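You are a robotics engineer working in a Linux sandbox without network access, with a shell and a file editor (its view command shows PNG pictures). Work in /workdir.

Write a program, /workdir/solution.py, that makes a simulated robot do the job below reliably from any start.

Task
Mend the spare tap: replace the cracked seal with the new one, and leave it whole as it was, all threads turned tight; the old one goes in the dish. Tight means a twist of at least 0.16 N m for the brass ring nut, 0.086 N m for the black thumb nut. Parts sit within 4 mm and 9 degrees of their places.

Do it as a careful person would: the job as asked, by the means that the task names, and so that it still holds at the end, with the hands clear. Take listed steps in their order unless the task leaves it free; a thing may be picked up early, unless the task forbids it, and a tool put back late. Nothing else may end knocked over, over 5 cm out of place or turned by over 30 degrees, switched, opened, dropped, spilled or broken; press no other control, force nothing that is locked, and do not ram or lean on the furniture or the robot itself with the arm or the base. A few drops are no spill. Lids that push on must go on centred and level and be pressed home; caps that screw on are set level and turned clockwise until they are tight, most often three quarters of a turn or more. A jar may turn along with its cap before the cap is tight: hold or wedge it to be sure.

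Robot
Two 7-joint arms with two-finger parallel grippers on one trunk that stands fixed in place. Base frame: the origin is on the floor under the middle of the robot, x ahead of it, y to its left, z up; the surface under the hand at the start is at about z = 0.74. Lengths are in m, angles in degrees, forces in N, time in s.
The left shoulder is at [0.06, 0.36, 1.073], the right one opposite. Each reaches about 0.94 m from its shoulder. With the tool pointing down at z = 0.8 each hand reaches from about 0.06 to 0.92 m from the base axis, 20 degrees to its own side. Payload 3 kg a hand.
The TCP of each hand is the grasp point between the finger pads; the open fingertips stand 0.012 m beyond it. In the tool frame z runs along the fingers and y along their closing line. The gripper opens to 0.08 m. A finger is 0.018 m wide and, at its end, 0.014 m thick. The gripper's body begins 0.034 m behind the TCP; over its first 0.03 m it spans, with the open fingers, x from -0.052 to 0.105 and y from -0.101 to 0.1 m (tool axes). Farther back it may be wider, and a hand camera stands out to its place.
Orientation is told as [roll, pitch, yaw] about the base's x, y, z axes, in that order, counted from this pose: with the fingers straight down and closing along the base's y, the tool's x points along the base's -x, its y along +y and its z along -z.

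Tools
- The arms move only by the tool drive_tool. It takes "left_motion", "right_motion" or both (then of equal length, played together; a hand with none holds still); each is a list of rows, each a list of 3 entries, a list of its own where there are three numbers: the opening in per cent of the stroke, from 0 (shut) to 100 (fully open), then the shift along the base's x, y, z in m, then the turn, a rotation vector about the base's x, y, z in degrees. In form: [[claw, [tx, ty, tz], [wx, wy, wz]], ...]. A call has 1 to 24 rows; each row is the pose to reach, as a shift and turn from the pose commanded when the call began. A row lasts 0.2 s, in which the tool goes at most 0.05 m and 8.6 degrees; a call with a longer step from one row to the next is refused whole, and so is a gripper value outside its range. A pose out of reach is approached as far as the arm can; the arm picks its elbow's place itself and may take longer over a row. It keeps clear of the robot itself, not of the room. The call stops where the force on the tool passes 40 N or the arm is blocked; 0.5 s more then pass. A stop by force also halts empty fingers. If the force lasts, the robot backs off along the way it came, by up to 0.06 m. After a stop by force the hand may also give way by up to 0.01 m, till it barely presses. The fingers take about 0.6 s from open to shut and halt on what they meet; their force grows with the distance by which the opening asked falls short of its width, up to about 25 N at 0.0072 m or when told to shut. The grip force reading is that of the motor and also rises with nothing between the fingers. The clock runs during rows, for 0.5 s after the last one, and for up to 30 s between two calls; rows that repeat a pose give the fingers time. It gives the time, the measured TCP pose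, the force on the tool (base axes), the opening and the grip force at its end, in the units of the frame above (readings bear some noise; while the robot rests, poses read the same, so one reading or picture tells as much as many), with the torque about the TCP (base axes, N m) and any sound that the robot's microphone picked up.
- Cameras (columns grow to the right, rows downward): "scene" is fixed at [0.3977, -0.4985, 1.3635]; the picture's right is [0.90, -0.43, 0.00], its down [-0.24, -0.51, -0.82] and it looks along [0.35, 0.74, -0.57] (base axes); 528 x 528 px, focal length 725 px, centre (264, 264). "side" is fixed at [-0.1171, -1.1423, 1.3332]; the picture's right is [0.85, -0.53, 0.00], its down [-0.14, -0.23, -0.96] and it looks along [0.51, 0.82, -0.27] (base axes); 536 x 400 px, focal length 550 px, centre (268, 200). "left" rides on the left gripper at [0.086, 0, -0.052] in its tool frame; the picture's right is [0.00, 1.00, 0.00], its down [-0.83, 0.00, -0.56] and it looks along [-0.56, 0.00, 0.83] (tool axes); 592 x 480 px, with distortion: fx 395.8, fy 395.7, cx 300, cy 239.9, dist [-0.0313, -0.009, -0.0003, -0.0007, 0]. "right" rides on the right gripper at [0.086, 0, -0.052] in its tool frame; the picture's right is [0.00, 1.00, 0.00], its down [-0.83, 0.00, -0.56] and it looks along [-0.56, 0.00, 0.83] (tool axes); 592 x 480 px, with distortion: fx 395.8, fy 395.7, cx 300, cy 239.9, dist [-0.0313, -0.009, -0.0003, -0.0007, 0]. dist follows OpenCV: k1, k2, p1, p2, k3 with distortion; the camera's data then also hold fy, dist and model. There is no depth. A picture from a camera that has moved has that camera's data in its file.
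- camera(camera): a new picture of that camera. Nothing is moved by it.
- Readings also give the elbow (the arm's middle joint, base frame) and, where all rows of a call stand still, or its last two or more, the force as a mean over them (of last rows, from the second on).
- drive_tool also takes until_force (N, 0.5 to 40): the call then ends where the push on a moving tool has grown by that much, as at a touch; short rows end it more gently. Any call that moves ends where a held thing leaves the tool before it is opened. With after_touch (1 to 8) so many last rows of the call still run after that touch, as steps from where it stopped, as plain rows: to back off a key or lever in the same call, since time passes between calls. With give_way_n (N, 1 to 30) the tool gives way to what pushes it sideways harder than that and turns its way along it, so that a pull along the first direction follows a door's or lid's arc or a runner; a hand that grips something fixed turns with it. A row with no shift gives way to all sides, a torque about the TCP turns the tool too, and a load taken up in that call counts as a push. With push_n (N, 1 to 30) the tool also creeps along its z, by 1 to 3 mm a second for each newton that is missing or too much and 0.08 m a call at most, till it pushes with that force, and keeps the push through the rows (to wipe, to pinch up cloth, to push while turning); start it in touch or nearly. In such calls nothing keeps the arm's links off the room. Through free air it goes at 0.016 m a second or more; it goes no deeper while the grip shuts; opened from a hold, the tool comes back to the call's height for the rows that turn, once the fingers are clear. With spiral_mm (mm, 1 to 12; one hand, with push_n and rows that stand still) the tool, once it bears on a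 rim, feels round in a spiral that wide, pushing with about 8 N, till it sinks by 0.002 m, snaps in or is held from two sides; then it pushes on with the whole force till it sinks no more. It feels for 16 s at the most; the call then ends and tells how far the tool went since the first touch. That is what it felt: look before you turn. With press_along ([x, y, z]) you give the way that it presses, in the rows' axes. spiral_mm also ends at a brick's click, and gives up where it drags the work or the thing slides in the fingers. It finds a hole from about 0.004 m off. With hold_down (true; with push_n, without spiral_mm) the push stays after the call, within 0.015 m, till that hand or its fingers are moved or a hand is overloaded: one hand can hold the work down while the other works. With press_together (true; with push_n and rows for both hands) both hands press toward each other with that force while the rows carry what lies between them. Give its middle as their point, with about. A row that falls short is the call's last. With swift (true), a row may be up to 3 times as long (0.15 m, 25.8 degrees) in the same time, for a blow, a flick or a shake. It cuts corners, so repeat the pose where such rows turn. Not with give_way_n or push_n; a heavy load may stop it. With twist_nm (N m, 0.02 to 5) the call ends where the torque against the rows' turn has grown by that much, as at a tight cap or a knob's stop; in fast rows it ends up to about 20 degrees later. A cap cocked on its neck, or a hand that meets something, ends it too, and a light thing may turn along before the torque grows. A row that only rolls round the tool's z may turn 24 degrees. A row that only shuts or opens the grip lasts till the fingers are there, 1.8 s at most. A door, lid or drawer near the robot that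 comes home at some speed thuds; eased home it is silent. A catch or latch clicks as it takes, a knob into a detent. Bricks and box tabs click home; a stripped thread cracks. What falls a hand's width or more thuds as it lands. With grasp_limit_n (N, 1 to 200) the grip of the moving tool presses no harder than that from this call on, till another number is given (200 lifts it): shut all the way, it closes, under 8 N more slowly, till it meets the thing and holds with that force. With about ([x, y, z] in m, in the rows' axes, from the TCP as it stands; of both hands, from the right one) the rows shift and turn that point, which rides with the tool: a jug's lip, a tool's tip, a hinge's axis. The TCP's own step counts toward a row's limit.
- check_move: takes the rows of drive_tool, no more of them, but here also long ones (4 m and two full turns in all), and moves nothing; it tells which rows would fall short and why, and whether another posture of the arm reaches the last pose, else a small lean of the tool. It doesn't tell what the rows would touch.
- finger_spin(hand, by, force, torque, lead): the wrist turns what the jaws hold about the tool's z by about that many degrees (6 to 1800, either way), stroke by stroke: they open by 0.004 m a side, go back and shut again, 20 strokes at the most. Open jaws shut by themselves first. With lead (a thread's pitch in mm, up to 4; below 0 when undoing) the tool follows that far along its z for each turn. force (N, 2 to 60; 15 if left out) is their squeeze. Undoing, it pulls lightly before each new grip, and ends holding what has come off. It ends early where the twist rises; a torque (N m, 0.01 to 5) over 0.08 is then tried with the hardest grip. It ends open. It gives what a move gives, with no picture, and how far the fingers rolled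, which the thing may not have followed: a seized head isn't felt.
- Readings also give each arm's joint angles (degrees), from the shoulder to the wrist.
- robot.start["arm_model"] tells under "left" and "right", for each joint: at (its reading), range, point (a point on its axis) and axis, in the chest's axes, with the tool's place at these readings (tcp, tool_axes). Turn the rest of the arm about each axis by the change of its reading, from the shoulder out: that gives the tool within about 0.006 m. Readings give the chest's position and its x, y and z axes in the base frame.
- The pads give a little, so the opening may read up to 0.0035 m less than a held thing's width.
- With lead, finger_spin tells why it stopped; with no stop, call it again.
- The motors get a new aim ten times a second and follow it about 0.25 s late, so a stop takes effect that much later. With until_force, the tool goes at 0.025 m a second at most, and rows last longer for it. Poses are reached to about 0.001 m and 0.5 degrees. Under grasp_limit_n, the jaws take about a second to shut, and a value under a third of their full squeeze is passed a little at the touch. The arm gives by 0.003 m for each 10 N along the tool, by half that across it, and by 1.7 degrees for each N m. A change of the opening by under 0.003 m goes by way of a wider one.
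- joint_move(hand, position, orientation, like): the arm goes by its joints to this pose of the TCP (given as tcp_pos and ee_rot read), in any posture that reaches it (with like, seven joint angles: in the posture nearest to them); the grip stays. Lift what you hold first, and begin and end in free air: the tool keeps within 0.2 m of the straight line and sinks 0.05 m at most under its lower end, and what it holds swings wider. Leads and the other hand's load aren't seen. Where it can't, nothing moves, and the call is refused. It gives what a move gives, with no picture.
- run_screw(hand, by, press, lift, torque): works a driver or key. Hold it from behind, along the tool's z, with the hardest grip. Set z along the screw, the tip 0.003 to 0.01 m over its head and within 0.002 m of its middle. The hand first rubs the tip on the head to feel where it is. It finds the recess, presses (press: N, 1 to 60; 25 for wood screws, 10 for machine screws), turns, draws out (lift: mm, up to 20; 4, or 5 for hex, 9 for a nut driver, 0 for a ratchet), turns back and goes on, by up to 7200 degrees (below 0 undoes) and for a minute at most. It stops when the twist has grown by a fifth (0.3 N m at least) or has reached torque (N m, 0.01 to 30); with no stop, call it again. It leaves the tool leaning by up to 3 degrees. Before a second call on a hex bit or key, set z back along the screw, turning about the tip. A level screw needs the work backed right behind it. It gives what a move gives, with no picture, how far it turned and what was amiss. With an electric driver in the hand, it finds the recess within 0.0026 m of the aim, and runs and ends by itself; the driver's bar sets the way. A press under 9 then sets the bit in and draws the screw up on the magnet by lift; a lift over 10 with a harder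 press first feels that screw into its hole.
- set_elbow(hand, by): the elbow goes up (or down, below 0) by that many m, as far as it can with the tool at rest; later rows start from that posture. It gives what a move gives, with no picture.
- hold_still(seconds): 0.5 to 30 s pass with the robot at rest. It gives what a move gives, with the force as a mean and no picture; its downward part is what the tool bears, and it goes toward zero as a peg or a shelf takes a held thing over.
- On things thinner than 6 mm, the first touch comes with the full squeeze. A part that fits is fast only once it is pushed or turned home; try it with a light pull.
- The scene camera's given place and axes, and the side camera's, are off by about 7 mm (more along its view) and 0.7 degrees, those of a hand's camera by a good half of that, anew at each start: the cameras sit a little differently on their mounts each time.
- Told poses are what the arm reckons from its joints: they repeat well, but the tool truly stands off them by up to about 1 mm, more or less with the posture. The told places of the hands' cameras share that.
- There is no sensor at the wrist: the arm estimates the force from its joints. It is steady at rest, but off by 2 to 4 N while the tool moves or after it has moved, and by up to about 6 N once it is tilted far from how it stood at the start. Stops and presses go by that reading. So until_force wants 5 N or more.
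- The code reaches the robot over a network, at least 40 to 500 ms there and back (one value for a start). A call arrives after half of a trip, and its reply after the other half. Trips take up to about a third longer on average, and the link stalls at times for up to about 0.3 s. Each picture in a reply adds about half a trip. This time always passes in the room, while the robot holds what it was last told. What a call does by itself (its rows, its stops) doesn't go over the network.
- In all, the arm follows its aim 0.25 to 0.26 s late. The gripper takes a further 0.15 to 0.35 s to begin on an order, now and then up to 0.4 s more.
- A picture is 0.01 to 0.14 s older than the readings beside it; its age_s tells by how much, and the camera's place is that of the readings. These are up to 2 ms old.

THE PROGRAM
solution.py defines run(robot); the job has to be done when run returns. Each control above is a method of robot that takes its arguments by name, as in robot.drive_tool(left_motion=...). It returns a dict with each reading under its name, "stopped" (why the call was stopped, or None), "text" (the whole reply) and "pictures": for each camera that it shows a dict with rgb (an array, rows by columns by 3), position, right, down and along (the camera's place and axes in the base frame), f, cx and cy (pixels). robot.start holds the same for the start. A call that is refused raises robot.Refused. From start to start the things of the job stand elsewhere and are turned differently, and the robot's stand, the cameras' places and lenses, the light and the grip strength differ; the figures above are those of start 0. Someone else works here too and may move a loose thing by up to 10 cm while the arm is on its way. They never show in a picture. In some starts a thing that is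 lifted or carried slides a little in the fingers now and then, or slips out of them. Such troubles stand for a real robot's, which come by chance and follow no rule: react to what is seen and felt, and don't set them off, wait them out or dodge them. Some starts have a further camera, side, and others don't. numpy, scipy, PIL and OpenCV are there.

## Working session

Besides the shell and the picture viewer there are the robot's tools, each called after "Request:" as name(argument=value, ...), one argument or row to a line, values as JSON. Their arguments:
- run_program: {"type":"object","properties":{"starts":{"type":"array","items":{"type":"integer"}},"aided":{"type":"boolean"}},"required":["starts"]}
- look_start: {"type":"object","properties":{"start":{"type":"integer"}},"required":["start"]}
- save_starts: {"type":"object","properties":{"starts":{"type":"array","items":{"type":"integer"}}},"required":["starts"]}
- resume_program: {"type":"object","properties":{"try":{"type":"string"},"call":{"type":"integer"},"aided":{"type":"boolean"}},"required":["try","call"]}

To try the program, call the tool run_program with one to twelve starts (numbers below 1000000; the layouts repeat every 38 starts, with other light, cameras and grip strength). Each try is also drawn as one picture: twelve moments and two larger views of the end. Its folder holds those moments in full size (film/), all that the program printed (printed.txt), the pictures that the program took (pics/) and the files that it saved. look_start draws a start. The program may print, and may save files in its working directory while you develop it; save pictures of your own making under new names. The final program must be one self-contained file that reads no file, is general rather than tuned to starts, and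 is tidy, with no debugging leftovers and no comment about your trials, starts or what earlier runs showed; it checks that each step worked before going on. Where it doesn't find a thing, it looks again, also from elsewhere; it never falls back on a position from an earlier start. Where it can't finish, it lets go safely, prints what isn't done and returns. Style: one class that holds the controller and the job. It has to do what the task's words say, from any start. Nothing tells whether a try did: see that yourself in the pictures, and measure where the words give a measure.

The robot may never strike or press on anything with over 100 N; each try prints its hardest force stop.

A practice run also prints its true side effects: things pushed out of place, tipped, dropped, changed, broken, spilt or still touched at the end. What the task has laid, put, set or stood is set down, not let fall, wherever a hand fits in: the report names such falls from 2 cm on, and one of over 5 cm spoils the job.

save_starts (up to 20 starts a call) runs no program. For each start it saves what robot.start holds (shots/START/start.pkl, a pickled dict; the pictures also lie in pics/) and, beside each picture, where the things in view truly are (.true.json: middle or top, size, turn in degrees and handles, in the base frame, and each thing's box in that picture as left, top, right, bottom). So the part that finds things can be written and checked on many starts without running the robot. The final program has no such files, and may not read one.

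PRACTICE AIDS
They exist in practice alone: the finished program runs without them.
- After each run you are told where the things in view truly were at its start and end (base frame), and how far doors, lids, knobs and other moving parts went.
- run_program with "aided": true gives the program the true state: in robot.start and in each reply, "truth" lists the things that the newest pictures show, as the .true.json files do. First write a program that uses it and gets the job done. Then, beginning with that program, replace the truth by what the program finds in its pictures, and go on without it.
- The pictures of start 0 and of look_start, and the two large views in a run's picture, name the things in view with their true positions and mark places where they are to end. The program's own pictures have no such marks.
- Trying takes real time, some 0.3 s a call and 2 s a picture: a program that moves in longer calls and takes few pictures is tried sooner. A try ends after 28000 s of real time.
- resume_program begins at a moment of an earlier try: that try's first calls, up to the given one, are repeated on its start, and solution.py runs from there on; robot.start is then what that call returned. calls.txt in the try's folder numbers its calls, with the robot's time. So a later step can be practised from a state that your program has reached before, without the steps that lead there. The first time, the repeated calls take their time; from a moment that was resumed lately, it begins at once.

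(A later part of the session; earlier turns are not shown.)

```bash
cd /workdir && ls && wc -l src/*.py && cat mk.sh && cat src/a_geom.py
```

```text
a.pkl
a.txt
b.pkl
b.txt
base.py
base2.py
cal.pkl
cal1.pkl
core.py
corr1.npy
e1.py
e10.py
e11.py
e12.py
e13.py
e14.py
e15.py
e16.py
e17.py
e18.py
e19.py
e2.py
e3.py
e4.py
e5.py
e6.py
e7.py
e8.py
e9.py
geo.py
kin.py
lg.sh
m.png
mapv.py
mk.sh
mont.py
o1.txt
o2.txt
pics
rec.py
replay.py
rot.py
runs
scores.py
shots
solution.py
src
src_030
start0
sub.py
summ.py
t1.py
t10.py
t11.py
t12.py
t2.py
t3.py
t4.py
t5.py
t6.py
t7.py
t8.py
t9.py
tmp.png
v
vt.py
  333 src/a_geom.py
  118 src/b_models.py
  925 src/c_job.py
   12 src/y_exp.py
    5 src/y_survey.py
   63 src/z_dev.py
 1456 total
#!/bin/bash
cd /workdir
cat src/a_geom.py src/b_models.py src/c_job.py > core.py
if [ "$1" = final ]; then cp core.py solution.py; else cat core.py src/z_dev.py $1 > solution.py; fi
python3 -m pyflakes core.py 2>/dev/null; python3 -c "import core"
"""Mends the spare tap: takes it apart, swaps the seal and builds it up again.

The left hand does the work and finds everything with its own camera, by fitting edge models of
the parts to the pictures. A pose is a 4 x 4 matrix in the base frame. Hand poses have z up the
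wrist and the camera on the -x side, so that the identity is "fingers straight down".
"""
from types import SimpleNamespace

import cv2
import numpy as np
from scipy.optimize import least_squares
from scipy.spatial import cKDTree
from scipy.spatial.transform import Rotation

MM = 0.001
UP = np.array([0.0, 0.0, 1.0])


# ---------------------------------------------------------------- poses

def pose(position=(0, 0, 0), yaw=0.0, lean=0.0):
    matrix = np.eye(4)
    matrix[:3, :3] = Rotation.from_euler("yz", [lean, yaw], degrees=True).as_matrix()
    matrix[:3, 3] = position
    return matrix


def nudged(matrix, step):
    """The pose shifted by step[:3] (m) and turned about its origin by step[3:] (rad)."""
    result = matrix.copy()
    result[:3, 3] += step[:3]
    result[:3, :3] = cv2.Rodrigues(np.asarray(step[3:], float))[0] @ matrix[:3, :3]
    return result


def raised(matrix, by):
    return nudged(matrix, [0, 0, by, 0, 0, 0])


def placed(matrix, points):
    return np.asarray(points, float) @ matrix[:3, :3].T + matrix[:3, 3]


def yaw_of(matrix):
    """The turn about the vertical, counted within the span that the left wrist can roll through."""
    return wrapped(np.degrees(np.arctan2(-matrix[0, 1], matrix[1, 1])) + 50) - 50


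def tilt_of(matrix):
    return np.degrees(np.arccos(np.clip(matrix[2, 2], -1, 1)))


def heading(degrees):
    angle = np.radians(degrees)
    return np.stack([np.cos(angle), np.sin(angle), np.zeros_like(angle)], -1)


def wrapped(degrees, period=360.0):
    return (degrees + period / 2) % period - period / 2


def unit(vectors):
    return vectors / (np.linalg.norm(vectors, axis=-1, keepdims=True) + 1e-12)


def rotation_between(start, end):
    return Rotation.from_matrix(end[:3, :3] @ start[:3, :3].T).as_rotvec(degrees=True)


def gap(first, second):
    """Distance (mm) and angle (degrees) between two poses."""
    return np.linalg.norm(first[:3, 3] - second[:3, 3]) / MM, np.linalg.norm(rotation_between(first, second))


def course(start, end, stride=0.04, swing=8.0):
    """Poses from start to end, at most stride (m) and swing (degrees) apart."""
    ends = np.array([[*p[:3, 3], yaw_of(p), *rotation_between(pose(), pose(yaw=-yaw_of(p)) @ p)] for p in (start, end)])
    change = ends[1] - ends[0]
    count = int(max(np.linalg.norm(change[:3]) / stride, np.linalg.norm(change[3:]) / swing)) + 1
    return [pose(row[:3], row[3]) @ nudged(pose(), [0, 0, 0, *np.radians(row[4:])])
            for row in np.linspace(*ends, count + 1)[1:]]


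# ---------------------------------------------------------------- edge models
# A model has one row per edge point: place, tangent, the normals of the two faces that meet
# there, and whether the edge is sharp (else it shows only as an outline). Sizes are in mm.

def circle(radius, height, x=0.0, y=0.0, count=48):
    return radius * heading(np.arange(count) * 360.0 / count) + [x, y, height]


def polygon(corners, height, spacing=2.5):
    corners = np.array([(x, y, height) for x, y in corners], float)
    sides = zip(corners, np.roll(corners, -1, 0))
    return np.vstack([np.linspace(a, b, max(1, round(np.linalg.norm(b - a) / spacing)), endpoint=False)
                      for a, b in sides])


def rectangle(length, width, height, x=0.0, corner=0.0, spacing=2.5):
    turns = np.linspace(0, 90, 4) if corner else [0]
    corners = [(x + sx * (length / 2 - corner), sy * (width / 2 - corner)) + corner * heading(start + turn)[:2]
               for start, sx, sy in ((0, 1, 1), (90, -1, 1), (180, -1, -1), (270, 1, -1)) for turn in turns]
    return polygon(corners, height, spacing)


def loft(*loops, rims=True):
    """Edges of the surface through anticlockwise loops, given up the outside and in over the top."""
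    loops = np.array(loops) * MM
    along = np.roll(loops, -1, 1) - loops
    middle = loops + along / 2
    faces = unit(np.cross(along[:-1] + along[1:], np.diff(middle, axis=0)))
    top, sharp = np.tile(UP, (loops.shape[1], 1)), np.ones((loops.shape[1], 1))
    bore = len(faces) and loops[-1, 0, 2] < loops[-2, 0, 2]
    beside = [faces[0] if len(faces) else top, *faces, faces[-1] if bore else top]
    rows = [np.hstack([middle[k], unit(along[k]), beside[k], beside[k + 1], sharp])
            for k in range(len(loops) if rims else 0)]
    for lower, upper, face in zip(loops, loops[1:], faces):
        before = np.roll(face, 1, 0)
        crease = np.sum(face * before, 1, keepdims=True) < 0.75
        count = int(np.linalg.norm(upper[0] - lower[0]) / (2.5 * MM))
        rows += [np.hstack([lower + (upper - lower) * (k + 0.5) / count, unit(upper - lower), face, before, crease])
                 for k in range(count)]
    return np.vstack(rows)


def lathe(*profile):
    return loft(*[circle(radius, height) for radius, height in profile])


def pipe(radius, *course):
    """Outline of a pipe whose middle runs through these (x, z) points."""
    rows = []
    for a, b in zip(course, course[1:]):
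        a, b = np.array([a[0], 0.0, a[1]]), np.array([b[0], 0.0, b[1]])
        section = circle(radius, 0, count=32) @ np.array([np.cross([0, 1, 0], unit(b - a)), [0, 1, 0], unit(b - a)])
        rows.append(loft(a + section, b + section, rims=False))
    return np.vstack(rows)


def visible(model, where, eye):
    """Places and tangents of the model's edges that face an eye."""
    sight = (eye - where[:3, 3]) @ where[:3, :3] - model[:, :3]
    first, second = (np.sum(sight * model[:, k:k + 3], 1) > 0 for k in (6, 9))
    shown = model[np.where(model[:, 12] > 0, first | second, first ^ second)]
    return shown[:, :3], shown[:, 3:6]


# ---------------------------------------------------------------- pictures

def make_view(picture):
    """A picture with its camera and the gradients of its brightness and colour."""
    told = np.eye(4)
    told[:3, :3] = Rotation.from_matrix(np.array([picture[k] for k in ("right", "down", "along")]).T).as_matrix()
    told[:3, 3] = picture["position"]
    logs = np.log(cv2.GaussianBlur(picture["rgb"].astype(np.float32), (0, 0), 0.8) + 16)
    colour = logs @ np.float32([[0.33, 0.5, 0.25], [0.34, 0, -0.5], [0.33, -0.5, 0.25]])
    slopes = np.dstack([cv2.Scharr(colour, -1, 1, 0), cv2.Scharr(colour, -1, 0, 1)]) / 32
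    grain = float(np.percentile(np.linalg.norm(slopes, axis=2), 25))
    return SimpleNamespace(told=told, camera=told, colour=colour, slopes=slopes, faint=max(0.008, 2.5 * grain),
                           focal=np.array([picture["f"], picture.get("fy", picture["f"])]),
                           centre=np.array([picture["cx"], picture["cy"]]),
                           lens=picture.get("dist", np.zeros(5)), clear=np.ones(colour.shape[:2], np.float32))


def project(view, points, camera=None):
    camera = view.camera if camera is None else camera
    local = (points - camera[:3, 3]) @ camera[:3, :3]
    x, y = np.moveaxis(np.clip(local[..., :2] / np.maximum(local[..., 2:], 1e-6), -1.2, 1.2), -1, 0)
    k1, k2, p1, p2, k3 = view.lens
    r = x * x + y * y
    gain = 1 + r * (k1 + r * (k2 + r * k3))
    bent = [x * gain + 2 * p1 * x * y + p2 * (r + 2 * x * x), y * gain + p1 * (r + 2 * y * y) + 2 * p2 * x * y]
    return np.stack(bent, -1) * view.focal + view.centre


def sample(image, pixels):
    pixels = np.asarray(pixels, np.float32)
    if image.ndim == 3 and image.shape[2] > 4:
        return np.concatenate([sample(np.ascontiguousarray(half), pixels) for half in np.dsplit(image, 2)], -1)
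    if pixels.ndim == 2:
        return sample(image, pixels[None])[0]
    return cv2.remap(image, pixels[..., 0], pixels[..., 1], cv2.INTER_LINEAR)


def crossings(view, pixels, normals, reach):
    """Strength and offset of the picture's edges that cross each normal within reach pixels."""
    offsets = np.arange(-reach - 1, reach + 2, dtype=float)
    line = pixels[:, None] + offsets[:, None] * normals[:, None]
    slopes = sample(view.slopes, line)
    nx, ny = normals[:, :1, None], normals[:, 1:, None]
    across = np.linalg.norm(slopes[..., :3] * nx + slopes[..., 3:] * ny, axis=2)
    along = np.linalg.norm(slopes[..., 3:] * nx - slopes[..., :3] * ny, axis=2)
    before, here, after = across[:, :-2], across[:, 1:-1], across[:, 2:]
    peak = (here > before) & (here >= after)
    strength = peak * here ** 2 / (here ** 2 + view.faint ** 2 + 9 * along[:, 1:-1] ** 2)
    shift = np.clip(0.5 * (after - before) / np.maximum(2 * here - before - after, 1e-9), -0.5, 0.5)
    return strength * sample(view.clear, line[:, 1:-1]), offsets[1:-1] + shift


def align(views, model, state, spread, search=True):
    """Fit a model to the views' edges; gives the unknowns and the share of edges that are met.

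    state(unknowns) gives the model's pose and each view's camera. The unknowns start at zero and
    are expected within their spread.
    """
    spread, found = np.asarray(spread, float), np.zeros(len(spread))
    random = np.random.default_rng(0)
    for stage, blur in enumerate((2.0, 1.5, 1.0, 0.8)):
        states = [state(found + step) for step in np.vstack([0 * spread, np.diag(spread * 0.01)])]
        lines, in_view = [], 0.0
        for k, view in enumerate(views):
            where, camera = states[0][0], states[0][1][k]
            points, tangents = visible(model, where, camera[:3, 3])
            pixels = project(view, placed(where, points), camera)
            inside = sample(view.clear, pixels) > 0.99
            in_view = max(in_view, inside.mean())
            if inside.sum() >= 8:
                points, tangents, pixels = points[inside], tangents[inside], pixels[inside]
                ahead = project(view, placed(where, points + tangents * 1e-4), camera)
                normals = unit(ahead - pixels) @ [[0, 1], [-1, 0]]
                moves = [np.sum((project(view, placed(w, points), c[k]) - pixels) * normals, 1) for w, c in states[1:]]
                lines.append((view, pixels, normals, np.array(moves).T * 100))
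        if not lines:
            return found, 0.0
        jacobian = np.vstack([line[3] for line in lines])
        wide = search and stage < 2
        scale = (1.0, 0.3)[stage] if wide else 0.0
        reach = int(np.clip(2.2 * scale * np.percentile(np.linalg.norm(jacobian, axis=1), 90), 5, 45))
        strength, offset = (np.vstack(part) for part in zip(*[crossings(*line[:3], reach) for line in lines]))
        prior = found / spread
        guesses = np.zeros((1, len(spread)))
        if wide:
            guesses = best_guesses(strength, jacobian, prior, scale, blur, random)
        step, share, _ = max((settle(strength, offset, jacobian, prior, guess, blur) for guess in guesses),
                             key=lambda result: result[2])
        found = found + step * spread
    return found, share * min(1.0, in_view / 0.7)


def best_guesses(strength, jacobian, prior, scale, blur, random):
    """A few promising steps, from random trials that close in on the best ones."""
    reach = strength.shape[1] // 2
    offsets = np.arange(-reach, reach + 1)
    table = np.max(strength[:, None, :] * np.exp(-0.5 * ((offsets[:, None] - offsets) / blur) ** 2), axis=2)
    rows = np.arange(len(table))
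    whiten = np.linalg.cholesky(np.linalg.inv(jacobian.T @ jacobian / len(table) / (2 * blur) ** 2
                                              + np.eye(len(prior)) / (0.5 * scale) ** 2))

    def worth(steps):
        columns = np.clip(np.rint(steps @ jacobian.T).astype(int) + reach, 0, 2 * reach)
        return table[rows, columns].mean(1) - 0.004 * np.sum((steps + prior) ** 2, 1)

    steps = random.normal(size=(1500, len(prior))) * scale * random.uniform(0.2, 1.0, (1500, 1))
    steps = steps[np.argsort(-worth(steps))[:24]]
    for size in (1.0, 0.7, 0.5):
        trials = steps[:, None] + random.normal(size=(len(steps), 24, len(prior))) @ whiten.T * size
        trials[:, 0] = steps
        steps = trials[np.arange(len(steps)), worth(trials.reshape(-1, len(prior))).reshape(len(steps), -1).argmax(1)]
    return steps[np.argsort(-worth(steps))[:5]]


def settle(strength, offset, jacobian, prior, step, blur):
    """Robust least squares from a step to the nearest edges."""
    for _ in range(8):
        pull = strength * np.exp(-0.5 * ((offset - (jacobian @ step)[:, None]) / blur) ** 2)
        weight = pull.max(1)
        target = np.sum(pull ** 2 * offset, 1) / (np.sum(pull ** 2, 1) + 1e-12)
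        weighted = jacobian.T * weight / (2 * blur) ** 2
        step = np.linalg.solve(weighted @ jacobian + np.eye(len(step)), weighted @ target - prior)
    return step, weight.mean(), weight.mean() - 0.004 * np.sum((step + prior) ** 2)


def fit(views, model, guess, spread, search=True):
    """The model's pose near a guess; spread is in mm and degrees for the six freedoms."""
    spread = np.r_[np.array(spread[:3]) * MM, np.radians(spread[3:])]
    free = np.eye(6)[:, spread > 0]
    cameras = [view.camera for view in views]
    found, share = align(views, model, lambda x: (nudged(guess, free @ x), cameras), spread[spread > 0], search)
    return nudged(guess, free @ found), share


def best(fits):
    return max(fits, key=lambda result: result[1])


def scan(view, model, centre, radius, yaws, count):
    """Likely poses of a model that stands upright within radius of centre, best first."""
    cell = 1.25 * MM
    level = model[(np.abs(model[:, 5]) < 0.1) & (model[:, 12] > 0) & (np.maximum(model[:, 8], model[:, 11]) > 0.9)]
    level = level[level[:, 2] > level[:, 2].max() - 3.5 * MM]
    height = level[:, 2].mean()
    half = int(np.abs(level[:, :2]).max() * 1.42 / cell) + 2
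    steps = np.arange(-half - int(radius / cell), half + int(radius / cell) + 1) * cell
    grid = np.stack([*np.meshgrid(steps, steps, indexing="ij"), np.full((len(steps),) * 2, height)], -1) + centre
    pixels = project(view, grid)
    flat = sample(cv2.GaussianBlur(view.colour, (0, 0), 0.7), pixels)
    gx, gy = cv2.Scharr(flat, -1, 0, 1) / 32, cv2.Scharr(flat, -1, 1, 0) / 32
    gain = cv2.erode(sample(view.clear, pixels), np.ones((5, 5))) / (np.sum(gx * gx + gy * gy, 2) + 4 * view.faint ** 2)
    field = [np.sum(gy * gy - gx * gx, 2) * gain, np.sum(-2 * gx * gy, 2) * gain]
    scores, turns = np.full(gain.shape, -1.0), np.zeros(gain.shape)
    for yaw in yaws:
        cells = tuple(np.rint(placed(pose(yaw=yaw), level[:, :3])[:, :2] / cell).astype(int).T + half)
        doubled = 2 * (np.arctan2(level[:, 4], level[:, 3]) + np.radians(yaw))
        score = 0
        for channel, weights in zip(field, (np.cos(doubled), np.sin(doubled))):
            kernel = np.zeros((2 * half + 1,) * 2, np.float32)
            np.add.at(kernel, cells, weights / len(level))
            score = score + cv2.filter2D(channel, -1, kernel, borderType=cv2.BORDER_CONSTANT)
        turns[score > scores] = yaw
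        scores = np.maximum(scores, score)
    scores[np.linalg.norm(grid[..., :2] - centre[:2], axis=2) > radius] = -1
    peaks = np.argwhere((scores == cv2.dilate(scores, np.ones((7, 7)))) & (scores > 0.15))
    peaks = peaks[np.argsort(-scores[tuple(peaks.T)])[:count]]
    return [pose(grid[i, j] - height * UP, turns[i, j]) for i, j in peaks]


def table_spot(view, height):
    """Where the middle of the picture meets a level surface."""
    eye, along = view.camera[:3, 3], view.camera[:3, 2]
    return eye + along * (height - eye[2]) / along[2]


def bare_table(view, grey):
    """Mask of the picture's largest smooth patch that has the table's hue."""
    smooth = cv2.GaussianBlur(view.colour, (0, 0), 1.5)
    slope = np.linalg.norm(np.dstack([cv2.Scharr(smooth, -1, 1, 0), cv2.Scharr(smooth, -1, 0, 1)]), axis=2) / 32
    plain = (slope < 0.022) & (np.linalg.norm(smooth[..., 1:] - grey, axis=2) < 0.075) & (view.clear > 0)
    return largest_patch(cv2.morphologyEx(plain.astype(np.uint8), cv2.MORPH_OPEN, np.ones((5, 5)))).astype(np.float32)


def largest_patch(mask):
    _, labels, sizes, _ = cv2.connectedComponentsWithStats(mask, connectivity=4)
    return mask * (labels == np.argmax(np.r_[0, sizes[1:, cv2.CC_STAT_AREA]]))
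```

```bash
cd /workdir && cat src/b_models.py
```

```text
# ---------------------------------------------------------------- the tap, its parts and the hand

PLATE = np.vstack([loft(rectangle(99.4, 129.4, 0.5, spacing=4), rectangle(99.4, 129.4, 15.3, spacing=4))]
                  + [loft(circle(3.9, 17, x, y, 16)) for x in (-38, 38) for y in (-53, 53)])
POST = np.vstack([lathe((18, 96.3), (16, 98.3)), lathe((13.2, 98.5), (13.2, 105.7), (11.2, 107.7)),
                  lathe((8.7, 107.7), (8.7, 112))])
DISH_RIM = rectangle(99.4, 84.4, 20, corner=12, spacing=4)
DISH = loft(DISH_RIM * [0.945, 0.935, 0.075], DISH_RIM, DISH_RIM * [0.945, 0.935, 1.1])
SEAL = lathe((25, 0), (25, 9), (20.8, 9), (19.6, 7.7), (19.6, 1.2))
TUBE = pipe(8.1, (26, 23), (45, 23), (90, 57), (125, 57), (140, 45), (140, 1))
SPOUT = np.vstack([lathe((25, 0), (25, 45.5), (24.5, 46), (20.8, 46), (19.6, 44.8), (19.6, 1.2)), TUBE])
HEXAGON = 26 * heading(np.arange(6) * 60.0)[:, :2]
RING = np.vstack([loft(polygon(HEXAGON, 0), polygon(HEXAGON, 12)), lathe((18, 12), (18, 0))])
DOME = np.vstack([lathe((23.7, 0), (23.7, 7.7)), lathe((13.5, 12.5), (13.5, 1)),
                  loft(circle(23.7, 7.7), circle(22, 10.3), circle(19, 12.3), rims=False)])
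LEVER = np.vstack([loft(rectangle(68, 15.7, 2.3, x=47.7), rectangle(68, 15.7, 7, x=47.7)),
                   loft(rectangle(65.5, 11.6, 9, x=46.7))])
HANDLE = np.vstack([lathe((14.3, 0), (14.3, 11), (13.6, 12)), loft(rectangle(9.7, 9.7, 12, spacing=1.5)), LEVER])
THUMB = lathe((10.5, 0.3), (10.5, 12.5), (9, 14))

# A seal sits too deep on the post for an upright hand, so the hand leans beside the post.
LEAN_YAW = 120.0


def grip(place, width, yaw=0.0, lean=0.0, spare=16.0):
    """A way to hold a part: the hand's pose in its frame, the widths held and open, and a round part's usual turn."""
    return SimpleNamespace(hand=pose(np.array(place) * MM, yaw, lean), width=width * MM, open=(width + spare) * MM,
                           stance=LEAN_YAW if lean > 35 else LEAN_YAW - 180)


def thing(model, turn, arm=None, score=0.33, **details):
    """A thing that looks the same after a turn by so many degrees (0: after any turn).

    Its arm, if it has one, shows which way it points; a fit must reach its score to count.
    Parts of the tap have, in mm above the table: seat, the height of their underside when home;
    mouth, the heights between which they find their way onto the post; rest, how far they slide down.
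    grips[0] is the grip for work on the tap, the others serve to shift a part on the table.
    """
    return SimpleNamespace(model=model, turn=turn, arm=arm, score=score, **details)


SEAL_GRIPS = [grip((5, 0, 16), 48.7, lean=50), grip((0, 0, 14), 48.7),
              grip((0, 0, 16.5), 48.7, lean=22), grip((0, 0, 16.5), 48.7, lean=-18)]
RIM_GRIP = grip((0, 21.5, 14), 7.0, spare=9)
THINGS = {
    "plate": thing(PLATE, 180),
    "dish": thing(DISH, 180),
    "old seal": thing(SEAL, 0, seat=31, mouth=(88, 82.5), rest=31, grips=SEAL_GRIPS),
    "new seal": thing(SEAL, 0, seat=31, mouth=(88, 82.5), rest=31, grips=SEAL_GRIPS),
    "spout": thing(SPOUT, 360, TUBE, seat=40, mouth=(88, 82), rest=40,
                   grips=[grip((55, 0, 32), 16.8, spare=22), grip((55, 0, 32), 16.8, yaw=180, spare=22)]),
    "ring nut": thing(RING, 60, seat=86, mouth=(100, 94.5), rest=95, grips=[grip((0, 0, 14), 44.5, spare=22)],
                      pitch=1.5, twist=0.3),
    "dome": thing(DOME, 0, score=0.37, seat=98, mouth=(108, 102), rest=98, grips=[grip((0, 0, 14), 46.2)]),
    "handle": thing(HANDLE, 360, LEVER, score=0.3, seat=112, mouth=(124.5, 118), rest=112.5,
                    grips=[grip((0, 0, 14), 27.2, yaw=180), grip((0, 0, 14), 27.2)]),
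    "thumb nut": thing(THUMB, 0, score=0.42, seat=124, mouth=(135, 129.5), rest=130, grips=[grip((0, 0, 14.5), 20.0)],
                       pitch=1.0, twist=0.16),
}
# The coloured things: the way in which their colour differs from the table's, and points that show it.
HUES = {"plate": ((1, 0), circle(42, 16)), "dish": ((0.8, 0.6), DISH_RIM * [0.9, 0.9, 0.5]),
        "new seal": ((-1, 0), np.vstack([circle(22.8, 9), circle(22.8, 5)]))}
STACK = ["thumb nut", "handle", "dome", "ring nut", "spout"]
NUTS = ("thumb nut", "ring nut")
PLATE_TOP = 15.5 * MM
DISH_FLOOR = 4 * MM
STUD_TOP = 133.5 * MM
THUMB_TOP = 138 * MM
FINGERTIP = 12 * MM


def block(xs, ys, zs):
    """Points on the faces of a box, given by its bounds in mm."""
    axes = [np.linspace(low, high, int((high - low) / 9) + 2) for low, high in (xs, ys, zs)]
    points = np.stack(np.meshgrid(*axes), -1).reshape(-1, 3)
    return points[((points == points.min(0)) | (points == points.max(0))).any(1)] * MM


HAND_BODY = np.vstack([block((-20, 20), (-101, 101), (34, 70)), block((-32, 32), (-101, 101), (70, 110)),
                       block((20, 52), (-45, 45), (44, 110)), block((-106, -20), (-24, 24), (48, 90)),
                       block((-45, 45), (-45, 45), (110, 190))])
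FINGER = np.vstack([block((-9, 9), (0, 14), (-12, 6)), block((-10, 10), (4, 26), (6, 20)),
                    block((-12, 12), (10, 38), (20, 34))])


def fingers(opening):
    return [(FINGER + [0, opening / 2, 0]) * [1, side, 1] for side in (1, -1)]


def hand_points(opening):
    return np.vstack([HAND_BODY, *fingers(opening)])


# ---------------------------------------------------------------- room on the bench

CELL = 3 * MM
MAP_CORNER = np.array([0.0, -0.6])
MAP_SIZE = 500


def cells(points):
    indices = np.clip(((points[..., :2] - MAP_CORNER) / CELL).astype(int), 0, MAP_SIZE - 1)
    return indices[..., 0], indices[..., 1]


def relief(points):
    """Height maps of the points, grown by one to seven cells."""
    heights = np.full((MAP_SIZE, MAP_SIZE), -9, np.float32)
    np.maximum.at(heights, cells(points), points[:, 2])
    discs = [cv2.getStructuringElement(cv2.MORPH_ELLIPSE, (2 * k + 1,) * 2) for k in range(1, 8)]
    return np.dstack([cv2.dilate(heights, disc) + (k + 1) * CELL for k, disc in enumerate(discs)])


def room(maps, points):
    """How far a body of points keeps clear of a relief; takes many bodies at once."""
    return (points[..., 2:].astype(np.float32) > maps[cells(points)]).all(-2).sum(-1) * CELL
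```

```bash
cd /workdir && sed -n 1,470p src/c_job.py
```

```text
# ---------------------------------------------------------------- the controller and the job

TABLE_HEIGHT = 0.74
SHOULDER = np.array([0.06, 0.36, 1.073])
WRIST_HEIGHT = 0.207
WRIST_OFFSET = 0.088
REACH = 0.711
LEEWAY = 0.42
STROKE = 0.08
TOUCH = 7.0
PLAIN_TWIST = 0.5
HOVER = 0.075
CLEAR = 0.155
TRAVEL = 0.2
ATTEMPTS = 6
# Hand places (from the tap's foot) and yaws from which the camera sees the bench.
LOOKOUTS = [((-0.17, -0.10, 0.26), 0), ((-0.19, 0.09, 0.29), 0), ((-0.17, 0.28, 0.26), 0),
            ((-0.05, 0.26, 0.25), 0), ((-0.09, 0.22, 0.25), -90), ((-0.09, -0.07, 0.25), -90),
            ((-0.09, 0.0, 0.25), -180)]


def bearing(place):
    """The direction from the left shoulder to a place."""
    return np.degrees(np.arctan2(place[1] - SHOULDER[1], place[0] - SHOULDER[0]))


class TapMender:
    def __init__(self, robot):
        self.robot = robot
        self.reading = robot.start
        self.aim = self.hand()
        self.claw = 100.0
        self.mount = pose()
        self.grey = None
        self.tap = None
        self.home = {}
        self.first_seen = {}
        self.mounted = {}
        self.lying = {}
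        self.lost = {}
        self.held = None
        self.grasp = None
        self.hold = None
        self.clutter = np.zeros((0, 3))
        self.ground = None
        self.bench = None
        self.reserved = {}

    # ------------------------------------------------------------ moving

    def hand(self):
        measured = pose(self.reading["left_tcp_pos"])
        measured[:3, :3] = Rotation.from_euler("xyz", self.reading["left_ee_rot"], degrees=True).as_matrix()
        return measured

    def width(self):
        return self.reading["left_grip_width"]

    def drive(self, poses, **options):
        """Run through the poses; gives the reason if the arm stopped on the way."""
        for first in range(0, len(poses), 24):
            batch = poses[first:first + 24]
            rows = [[self.claw, (p[:3, 3] - self.aim[:3, 3]).tolist(), rotation_between(self.aim, p).tolist()]
                    for p in batch]
            self.reading = self.robot.drive_tool(left_motion=rows, **options)
            self.aim = batch[-1]
            if self.reading["stopped"]:
                measured = self.hand()
                nearest = min(batch, key=lambda p: sum(gap(p, measured)))
                self.aim = raised(nearest, measured[2, 3] - nearest[2, 3])
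                if gap(self.aim, measured)[0] > 3 or "measured one" in self.reading["stopped"]:
                    self.aim = measured
                break
        self.check_hold()
        return self.reading["stopped"]

    def check_hold(self):
        if self.held and self.width() < 0.4 * self.hold.width:
            name, self.lost[self.held] = self.held, self.held_pose()
            self.held = None
            raise RuntimeError(f"the {name} slipped out of the fingers")

    def move(self, *targets):
        """Go through free air, and let the measured pose correct the reckoning of the aim."""
        stops = [self.aim, *targets]
        stopped = self.drive([p for a, b in zip(stops, stops[1:]) for p in course(a, b)] + [targets[-1]])
        measured = self.hand()
        distance, angle = gap(self.aim, measured)
        if stopped or distance > 8 or angle > 5:
            self.aim = measured
            raise RuntimeError(f"the hand did not get there: {stopped or 'out of reach'}")
        share = 1.0 if distance > 1.2 or angle > 0.8 else 0.3
        error = np.r_[measured[:3, 3] - self.aim[:3, 3], np.radians(rotation_between(self.aim, measured))]
        self.aim = nudged(self.aim, share * error)

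    def feel(self, target, stride=4 * MM):
        """Go slowly, and stop at a touch; tells whether there was one."""
        return bool(self.drive(course(self.aim, target, stride), until_force=TOUCH))

    def travel(self, target):
        """Go up, over and down, as low as the things on the bench allow."""
        obstacles = self.obstacles()
        body = hand_points(self.width())
        if self.held:
            body = np.vstack([body, placed(np.linalg.inv(self.grasp), THINGS[self.held].model[:, :3])])
        lowest = max(self.aim[2, 3], target[2, 3])
        highest = max(lowest, self.tap[2, 3] + TRAVEL)
        for level in (lowest, highest):
            stops = [raised(p, level - p[2, 3]) for p in (self.aim, target)]
            if (tilt_of(self.aim) > 35) != (tilt_of(target) > 35):
                stops = [raised(p, highest - p[2, 3]) for p in (self.aim, target)]
                stops.insert(1, pose([*(self.tap[:2, 3] + [-0.12, 0.05]), highest], 40))
                break
            if all(room(obstacles, placed(p, body)) > 14 * MM for p in course(*stops, 0.01)):
                break
        self.move(*stops, target)

    def set_opening(self, opening):
        self.claw = float(np.clip(100 * opening / STROKE, 0, 100))
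        self.drive([self.aim])

    def shut(self):
        self.claw = 0.0
        self.drive([self.aim], grasp_limit_n=200)

    def close_on(self, name, hold, where):
        """Shut the fingers on a part that is at this pose."""
        self.shut()
        if not 0.9 * hold.width - 2 * MM < self.width() < 1.13 * hold.width + 2 * MM:
            width = self.width()
            self.set_opening(max(hold.open, width + 8 * MM))
            raise RuntimeError(f"the fingers shut at {width / MM:.0f} mm, not on the {name}")
        self.held, self.hold = name, hold
        self.grasp = np.linalg.inv(where) @ self.hand()
        self.lying.pop(name, None)
        self.mounted.pop(name, None)

    def let_go(self):
        """Open the fingers; gives the pose at which the part is left."""
        where, self.held = self.held_pose(), None
        self.set_opening(self.hold.open)
        return where

    def held_pose(self):
        return self.hand() @ np.linalg.inv(self.grasp)

    def move_right_hand_aside(self):
        way = np.array([0.45, -0.42, 1.12]) - self.reading["right_tcp_pos"]
        count = int(np.linalg.norm(way) / 0.04) + 1
        rows = [[100, (way * (k + 1) / count).tolist(), [0, 0, 0]] for k in range(count)]
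        self.reading = self.robot.drive_tool(right_motion=rows)

    # ------------------------------------------------------------ seeing

    def look(self):
        reply = self.robot.camera(camera="left")
        self.reading = {**self.reading, **reply}
        self.check_hold()
        view = make_view(reply["pictures"]["left"])
        view.camera = view.told @ self.mount
        if not self.held:
            for finger in fingers(self.width()):
                outline = cv2.convexHull(project(view, placed(self.hand(), finger)).astype(np.int32))
                cv2.fillConvexPoly(view.clear, outline, 0)
            view.clear = cv2.erode(view.clear, np.ones((9, 9)))
        return view

    def has_hue(self, view, name, where):
        """Whether a coloured thing shows its own colour here; any other must not show the new seal's."""
        if name not in HUES:
            return not self.has_hue(view, "new seal", where)
        hue, points = HUES[name]
        tints = sample(view.colour, project(view, placed(where, points * MM)))[:, 1:] - self.grey
        return np.mean((tints @ hue > 0.08) & (unit(tints) @ hue > 0.8)) > 0.35

    @staticmethod
    def match(view, name, guess, spread):
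        """A thing's best fit near a guess, and its score; a hexagon is tried at several turns."""
        spec = THINGS[name]
        spread = (*spread[:5], spread[5] * bool(spec.turn))
        yaws = (0, 15, -15, 30) if spec.turn == 60 else (0,)
        return best([fit([view], spec.model, guess @ pose(yaw=yaw), spread) for yaw in yaws])

    def refine(self, view, name, guess, spread):
        """Like match, but with the thing farther off or tilted if that fits clearly better."""
        near = self.match(view, name, guess, spread)
        far, _ = self.match(view, name, guess, (3, 3, 3, 7, 7, 5))
        far = self.match(view, name, far, (1, 1, 1, 2, 2, 2))
        return far if far[1] > near[1] + 0.04 else near

    @staticmethod
    def pointing(views, name, where):
        """The pose of the spout or handle, turned about its hub to where its arm shows best."""
        return best([fit(views, THINGS[name].arm, where @ pose(yaw=yaw), (0, 0, 0, 0, 0, 4))
                     for yaw in range(0, 360, 12)])[0]

    def resembles(self, view, name, where):
        """Whether a fit also has the thing's colour and its arm."""
        arm = THINGS[name].arm
        return self.has_hue(view, name, where) and (
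            arm is None or fit([view], arm, where, (0.5, 0.5, 0.5, 0, 0, 0.5), search=False)[1] > 0.22)

    def floor(self, name, where):
        """Height of what lies under a thing: the plate, the dish or the table."""
        supports = [(self.tap, (50, 65), PLATE_TOP)]
        if name != "dish" and "dish" in self.lying:
            supports.append((self.lying["dish"], (45, 38), DISH_FLOOR))
        return self.tap[2, 3] + sum(height for support, half, height in supports
                                    if (np.abs(placed(np.linalg.inv(support), where[:3, 3])[:2]) / MM < half).all())

    def spot(self, view, name, centre, radius):
        """Poses and scores of what looks like this thing lying near centre, best first."""
        spec = THINGS[name]
        yaws = [0] if name == "spout" else np.arange(0, max(spec.turn, 1), 4)
        guesses = scan(view, spec.model, np.r_[centre[:2], self.tap[2, 3]], radius, yaws, 6)
        if np.linalg.norm(centre[:2] - self.tap[:2, 3]) < radius + 0.05:
            guesses += scan(view, spec.model, self.tap[:3, 3] + PLATE_TOP * UP, 0.08, yaws, 2)
        if name == "spout":
            guesses = [self.pointing([view], name, guess) for guess in guesses[:3]]
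        found = [fit([view], spec.model, guess, (1.5, 1.5, 0.7, 0, 0, 2 * bool(spec.turn))) for guess in guesses]
        found = [(where, score) for where, score in found
                 if score > 0.22 and self.resembles(view, name, where) and not self.taken(name, where)]
        return sorted(found, key=lambda result: -result[1])

    def verify(self, view, name, guess):
        """The pose of a thing that lies at the guess, flat or propped up on something; else None."""
        level = pose([*guess[:2, 3], self.floor(name, guess)], yaw_of(guess))
        where, score = self.match(view, name, level, (3, 3, 0.7, 0, 0, 4))
        propped, propped_score = self.refine(view, name, guess, (2, 2, 2, 3, 3, 3))
        if tilt_of(propped) > 7 and propped_score > score + 0.08:
            where, score = propped, propped_score
        else:
            where[2, 3] = level[2, 3]
        return where if score > THINGS[name].score and self.resembles(view, name, where) else None

    def confirm(self, view, name, guess):
        """The pose of a thing that lies at the guess or has been moved a little way, or None."""
        where = self.verify(view, name, guess)
        if where is None:
            others = [self.verify(view, name, other) for other, _ in self.spot(view, name, guess[:3, 3], 0.12)[:3]]
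            where = next((other for other in others if other is not None), None)
        return where

    def taken(self, name, where):
        """Whether another thing is known to be at this place."""
        others = [other for key, other in {**self.lying, "tap": self.tap}.items() if key not in (name, "dish")]
        return name not in HUES and any(np.linalg.norm(other[:2, 3] - where[:2, 3]) < 0.02 for other in others)

    def lookouts(self):
        return [pose(self.tap[:3, 3] + place, yaw) for place, yaw in LOOKOUTS]

    def search(self, name):
        """Look for a thing on the post and all over the bench, beginning near where it last was."""
        for record in (self.lying, self.mounted):
            if name in record:
                self.lost[name] = record.pop(name)
        last = self.lost.setdefault(name, self.tap)
        over_post = last[2, 3] > self.tap[2, 3] + 0.02 and np.linalg.norm((last - self.tap)[:2, 3]) < 0.06
        if over_post and self.find_on_post(name, last, 0.4):
            return
        doubtful = []
        for lookout in sorted(self.lookouts(), key=lambda p: gap(p @ pose((0.11, 0, -0.25)), last)[0]):
            self.travel(lookout)
            view = self.look()
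            found = self.spot(view, name, table_spot(view, self.tap[2, 3]), 0.24)
            if found and found[0][1] > THINGS[name].score + 0.06 and self.inspect(name, found.pop(0)[0]):
                return
            doubtful += found[:2]
        if over_post and self.find_on_post(name, last, 0.27):
            return
        doubtful.sort(key=lambda result: -result[1])
        if not any(self.inspect(name, guess) for guess, _ in doubtful[:6]):
            raise RuntimeError(f"the {name} is nowhere to be seen")

    def find_on_post(self, name, last, least):
        """Whether a lost part shows on the post with at least this score."""
        hold = THINGS[name].grips[0]
        self.travel(self.above_post(self.work_stance(name, self.home[name], hold.hand, 0)) @ hold.hand)
        view = self.look()
        where, score = self.on_post(view, name, pose(self.home[name][:3, 3], yaw_of(last)))
        if score > least and self.resembles(view, name, where):
            self.mounted[name] = where
            del self.lost[name]
        return name in self.mounted

    def inspect(self, name, guess):
        """Take a close look at a place; tells whether the thing lies there."""
        middle = placed(guess, THINGS[name].model[:, :3]).mean(0)
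        above = pose([*middle[:2], self.tap[2, 3] + CLEAR + 0.015], bearing(middle))
        lookout = next(filter(self.reachable, [above @ pose((-back, 0, 0)) for back in np.arange(0.02, 0.12, 0.02)]), None)
        if lookout is None:
            return False
        self.travel(lookout)
        return self.note(name, self.confirm(self.look(), name, guess))

    def note(self, name, where):
        """Record where a thing was seen to lie, if it was."""
        if where is not None:
            self.lying[name] = where
            self.lost.pop(name, None)
        return where is not None

    def locate(self, name):
        """Make sure of where a loose thing lies now."""
        if name not in self.lying or not self.inspect(name, self.lying[name]):
            self.search(name)
        return self.lying[name]

    def measure_grasp(self, view):
        """Find out how the part sits in the fingers, as it may have slid."""
        where, score = self.refine(view, self.held, self.held_pose(), (1.2, 1.2, 0.7, 0.6, 0.6, 1.5))
        if score > 0.2:
            self.grasp = np.linalg.inv(where) @ self.hand()
        return score > 0.2

    def on_post(self, view, name, guess):
        """The pose and score of a part on the post: at the guess if it shows well there, else at any height."""
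        near = self.match(view, name, guess, (0.7, 0.7, 2, 2, 2, 5))
        if near[1] > 0.33:
            return near
        heights = np.arange(self.home[name][2, 3], self.tap[2, 3] + STUD_TOP + 4 * MM, 6 * MM)
        other = best([self.match(view, name, pose([*self.tap[:2, 3], z], yaw_of(guess)), (1.5, 1.5, 2, 4, 4, 8))
                      for z in heights])
        return other if other[1] > near[1] + 0.1 else near

    def see_mounted(self, view, name):
        """The pose of a part that ought to be on the post."""
        where, score = self.on_post(view, name, self.mounted[name])
        if score < 0.2:
            self.lost[name] = self.mounted.pop(name)
            raise RuntimeError(f"the {name} does not show on the tap")
        return where

    # ------------------------------------------------------------ survey

    def plate_in(self, view, centre, radius, yaws):
        """The pose of the tap's base plate as one view shows it, or None."""
        found = [fit([view], PLATE, guess, (2, 2, 5, 0, 0, 2))
                 for rise in (-0.01, 0, 0.01) for guess in scan(view, PLATE, centre + rise * UP, radius, yaws, 3)]
        found = [result for result in found if result[1] > 0.3 and self.has_hue(view, "plate", result[0])]
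        return best(found)[0] if found else None

    def find_plate(self):
        for x, y in ((0.58, 0.2), (0.52, 0.0), (0.55, 0.4), (0.4, 0.2), (0.68, 0.2)):
            self.move(pose((x, y, TABLE_HEIGHT + 0.31)))
            view = self.look()
            self.grey = np.median(view.colour[100:240, 150:450, 1:], (0, 1))
            where = self.plate_in(view, table_spot(view, TABLE_HEIGHT), 0.25, np.arange(-90, 90, 3))
            if where is not None:
                self.tap = pose([*where[:2, 3], TABLE_HEIGHT], yaw_of(where))
                return
        raise RuntimeError("the tap is nowhere to be seen")

    def adjust(self, views, change):
        """Correct the camera's seat on the hand and the tap's place."""
        self.mount, self.tap = nudged(self.mount, change[:6]), nudged(self.tap, change[6:])
        for view in views:
            view.camera = view.told @ self.mount

    def reconcile(self, views):
        """Bring roughly into agreement where each of the views shows the plate."""
        points = PLATE[::20, :3]
        spread = np.r_[np.array([5, 5, 8]) * MM, np.radians([0.5] * 3), 0.02, 0.02, 0.1 * MM, np.radians([0.2, 0.2, 2])]
        seen = [(view, self.plate_in(view, self.tap[:3, 3], 0.05, yaw_of(self.tap) + np.array([-2, 0, 2])))
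                for view in views]
        seen = [(view, project(view, placed(where, points))) for view, where in seen if where is not None]

        def misfit(x):
            mount, tap = nudged(self.mount, (x * spread)[:6]), nudged(self.tap, (x * spread)[6:])
            errors = [project(view, placed(tap, points), view.told @ mount) - pixels for view, pixels in seen]
            return np.r_[np.ravel(errors) / 2, x / 2]

        self.adjust(views, least_squares(misfit, np.zeros(12), loss="soft_l1").x * spread)

    def calibrate(self, views, model, doubt):
        """Fit the tap's place and the camera's seat on the hand to the views together."""
        spread = np.r_[np.full(3, 3 * MM * doubt), np.radians([0.5 * doubt] * 3),
                       4 * MM * doubt, 4 * MM * doubt, 0.1 * MM, np.radians([0.2, 0.2, 1])]

        def state(x):
            return nudged(self.tap, x[6:]), [view.told @ nudged(self.mount, x[:6]) for view in views]

        found, score = align(views, model, state, spread)
        self.adjust(views, found)
        return score

    def survey(self):
        """Find the tap, learn how its parts stand, and map the bench."""
        self.find_plate()
        wide = []
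        for lookout in self.lookouts():
            self.move(lookout)
            wide.append(self.look())
        whole = np.vstack([PLATE, THUMB + np.r_[0, 0, THINGS["thumb nut"].seat * MM, np.zeros(10)]])
        self.reconcile(wide)
        self.calibrate(wide, whole, 0.7)
        close = []
        for yaw in (-180, -90, 0, 60):
            self.move(pose(self.tap[:3, 3] + (THUMB_TOP + 0.03) * UP, yaw))
            close.append(self.look())
        self.calibrate(wide + close, whole, 0.5)
        self.touch_tap()
        if self.calibrate(wide[:2] + wide[-2:] + close, whole, 0.4) < 0.35:
            raise RuntimeError("the pictures of the tap do not agree")
        self.tap = pose([*placed(self.tap, [0, 0, 0.11])[:2], self.tap[2, 3]], yaw_of(self.tap))
        for name in STACK + ["old seal", "new seal"]:
            self.home[name] = pose(self.tap[:3, 3] + THINGS[name].seat * MM * UP)
        for name in ("handle", "spout"):
            self.home[name] = self.pointing(wide[:2] + wide[-2:], name, self.home[name])
        self.mounted = {name: self.home[name] for name in STACK + ["old seal"]}
        for name in ("dish", "new seal"):
            found = [result for view in wide[:3] for result in self.spot(view, name, table_spot(view, self.tap[2, 3]), 0.24)]
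            if found and best(found)[1] > THINGS[name].score:
                self.lying[name], _ = best(found)
            else:
                self.search(name)
        self.map_bench(wide)

    def touch_tap(self):
        """Take the tap's height from a touch on the thumb nut."""
        top = pose(placed(self.tap, [0, 0, THUMB_TOP + FINGERTIP]), yaw_of(self.aim))
        self.set_opening(0)
        self.move(raised(top, 8 * MM))
        if not self.feel(raised(top, -10 * MM), 2 * MM):
            raise RuntimeError("the top of the tap is not where it was seen")
        error = self.hand()[2, 3] - top[2, 3]
        self.tap = raised(self.tap, error)
        self.move(raised(top, 0.02))
        self.set_opening(STROKE)

    def map_bench(self, views):
        """Note where the table is bare, and take everything else on it as an obstacle."""
        cell = 0.01
        steps = [np.arange(-0.32, 0.12, cell), np.arange(-0.36, 0.46, cell), np.arange(0, 0.17, 2 * cell)]
        grid = np.stack(np.meshgrid(*steps, indexing="ij"), -1) + self.tap[:3, 3]
        free = np.zeros(grid.shape[:3], bool)
        for view in views:
            pixels = project(view, grid).reshape(len(grid), -1, 2)
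            free |= sample(bare_table(view, self.grey), pixels).reshape(free.shape) > 0.99
        ground = grid[:, :, 0]
        known = [placed(where, THINGS[name].model[:, :3]) for name, where in {**self.lying, "plate": self.tap}.items()]
        bare = free[:, :, 0].astype(np.uint8)
        for points in known:
            outline = cv2.convexHull(points[:, :2].astype(np.float32))
            bare |= np.array([[cv2.pointPolygonTest(outline, tuple(p[:2]), True) > -0.012 for p in row] for row in ground])
        bare = largest_patch(cv2.morphologyEx(bare, cv2.MORPH_CLOSE, np.ones((3, 3))))
        table = cv2.fillConvexPoly(np.zeros_like(bare), cv2.convexHull(cv2.findNonZero(bare)), 1)
        table = cv2.erode(table, np.ones((7, 7)))
        crowded = (bare == 0) & ((table > 0) | (ground[..., 0] > self.tap[0, 3]))
        self.clutter = grid[crowded[:, :, None] & ~free]
        margin = cv2.distanceTransform(np.pad(bare, 1), cv2.DIST_L2, 5)[1:-1, 1:-1] * cell
        self.ground = cKDTree(ground[margin > 0.035, :2])
        self.bench = ground[(margin > 0.045) & (ground[..., 1] < self.tap[1, 3] + 0.33)]

    # ------------------------------------------------------------ planning

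    def obstacles(self, *ignored):
        things = {**self.lying, **self.mounted, "plate": self.tap}
        points = [placed(where, THINGS[name].model[:, :3]) for name, where in things.items() if name not in ignored]
        post = [circle(radius, height) for radius, height in ((28, 30), (19, 98), (13, 108), (6, 122), (3, 134))]
        return relief(np.vstack([*points, placed(self.tap, np.vstack(post) * MM), self.clutter]))

    def reachable(self, hand):
        """Whether the arm gets there, with its wrist still over the surveyed part of the bench."""
        shoulder = placed(np.linalg.inv(hand), SHOULDER)
        if placed(hand, WRIST_HEIGHT * UP)[1] > self.tap[1, 3] + LEEWAY:
            return False
        if np.hypot(np.hypot(*shoulder[:2]) - WRIST_OFFSET, shoulder[2] - WRIST_HEIGHT) > REACH:
```

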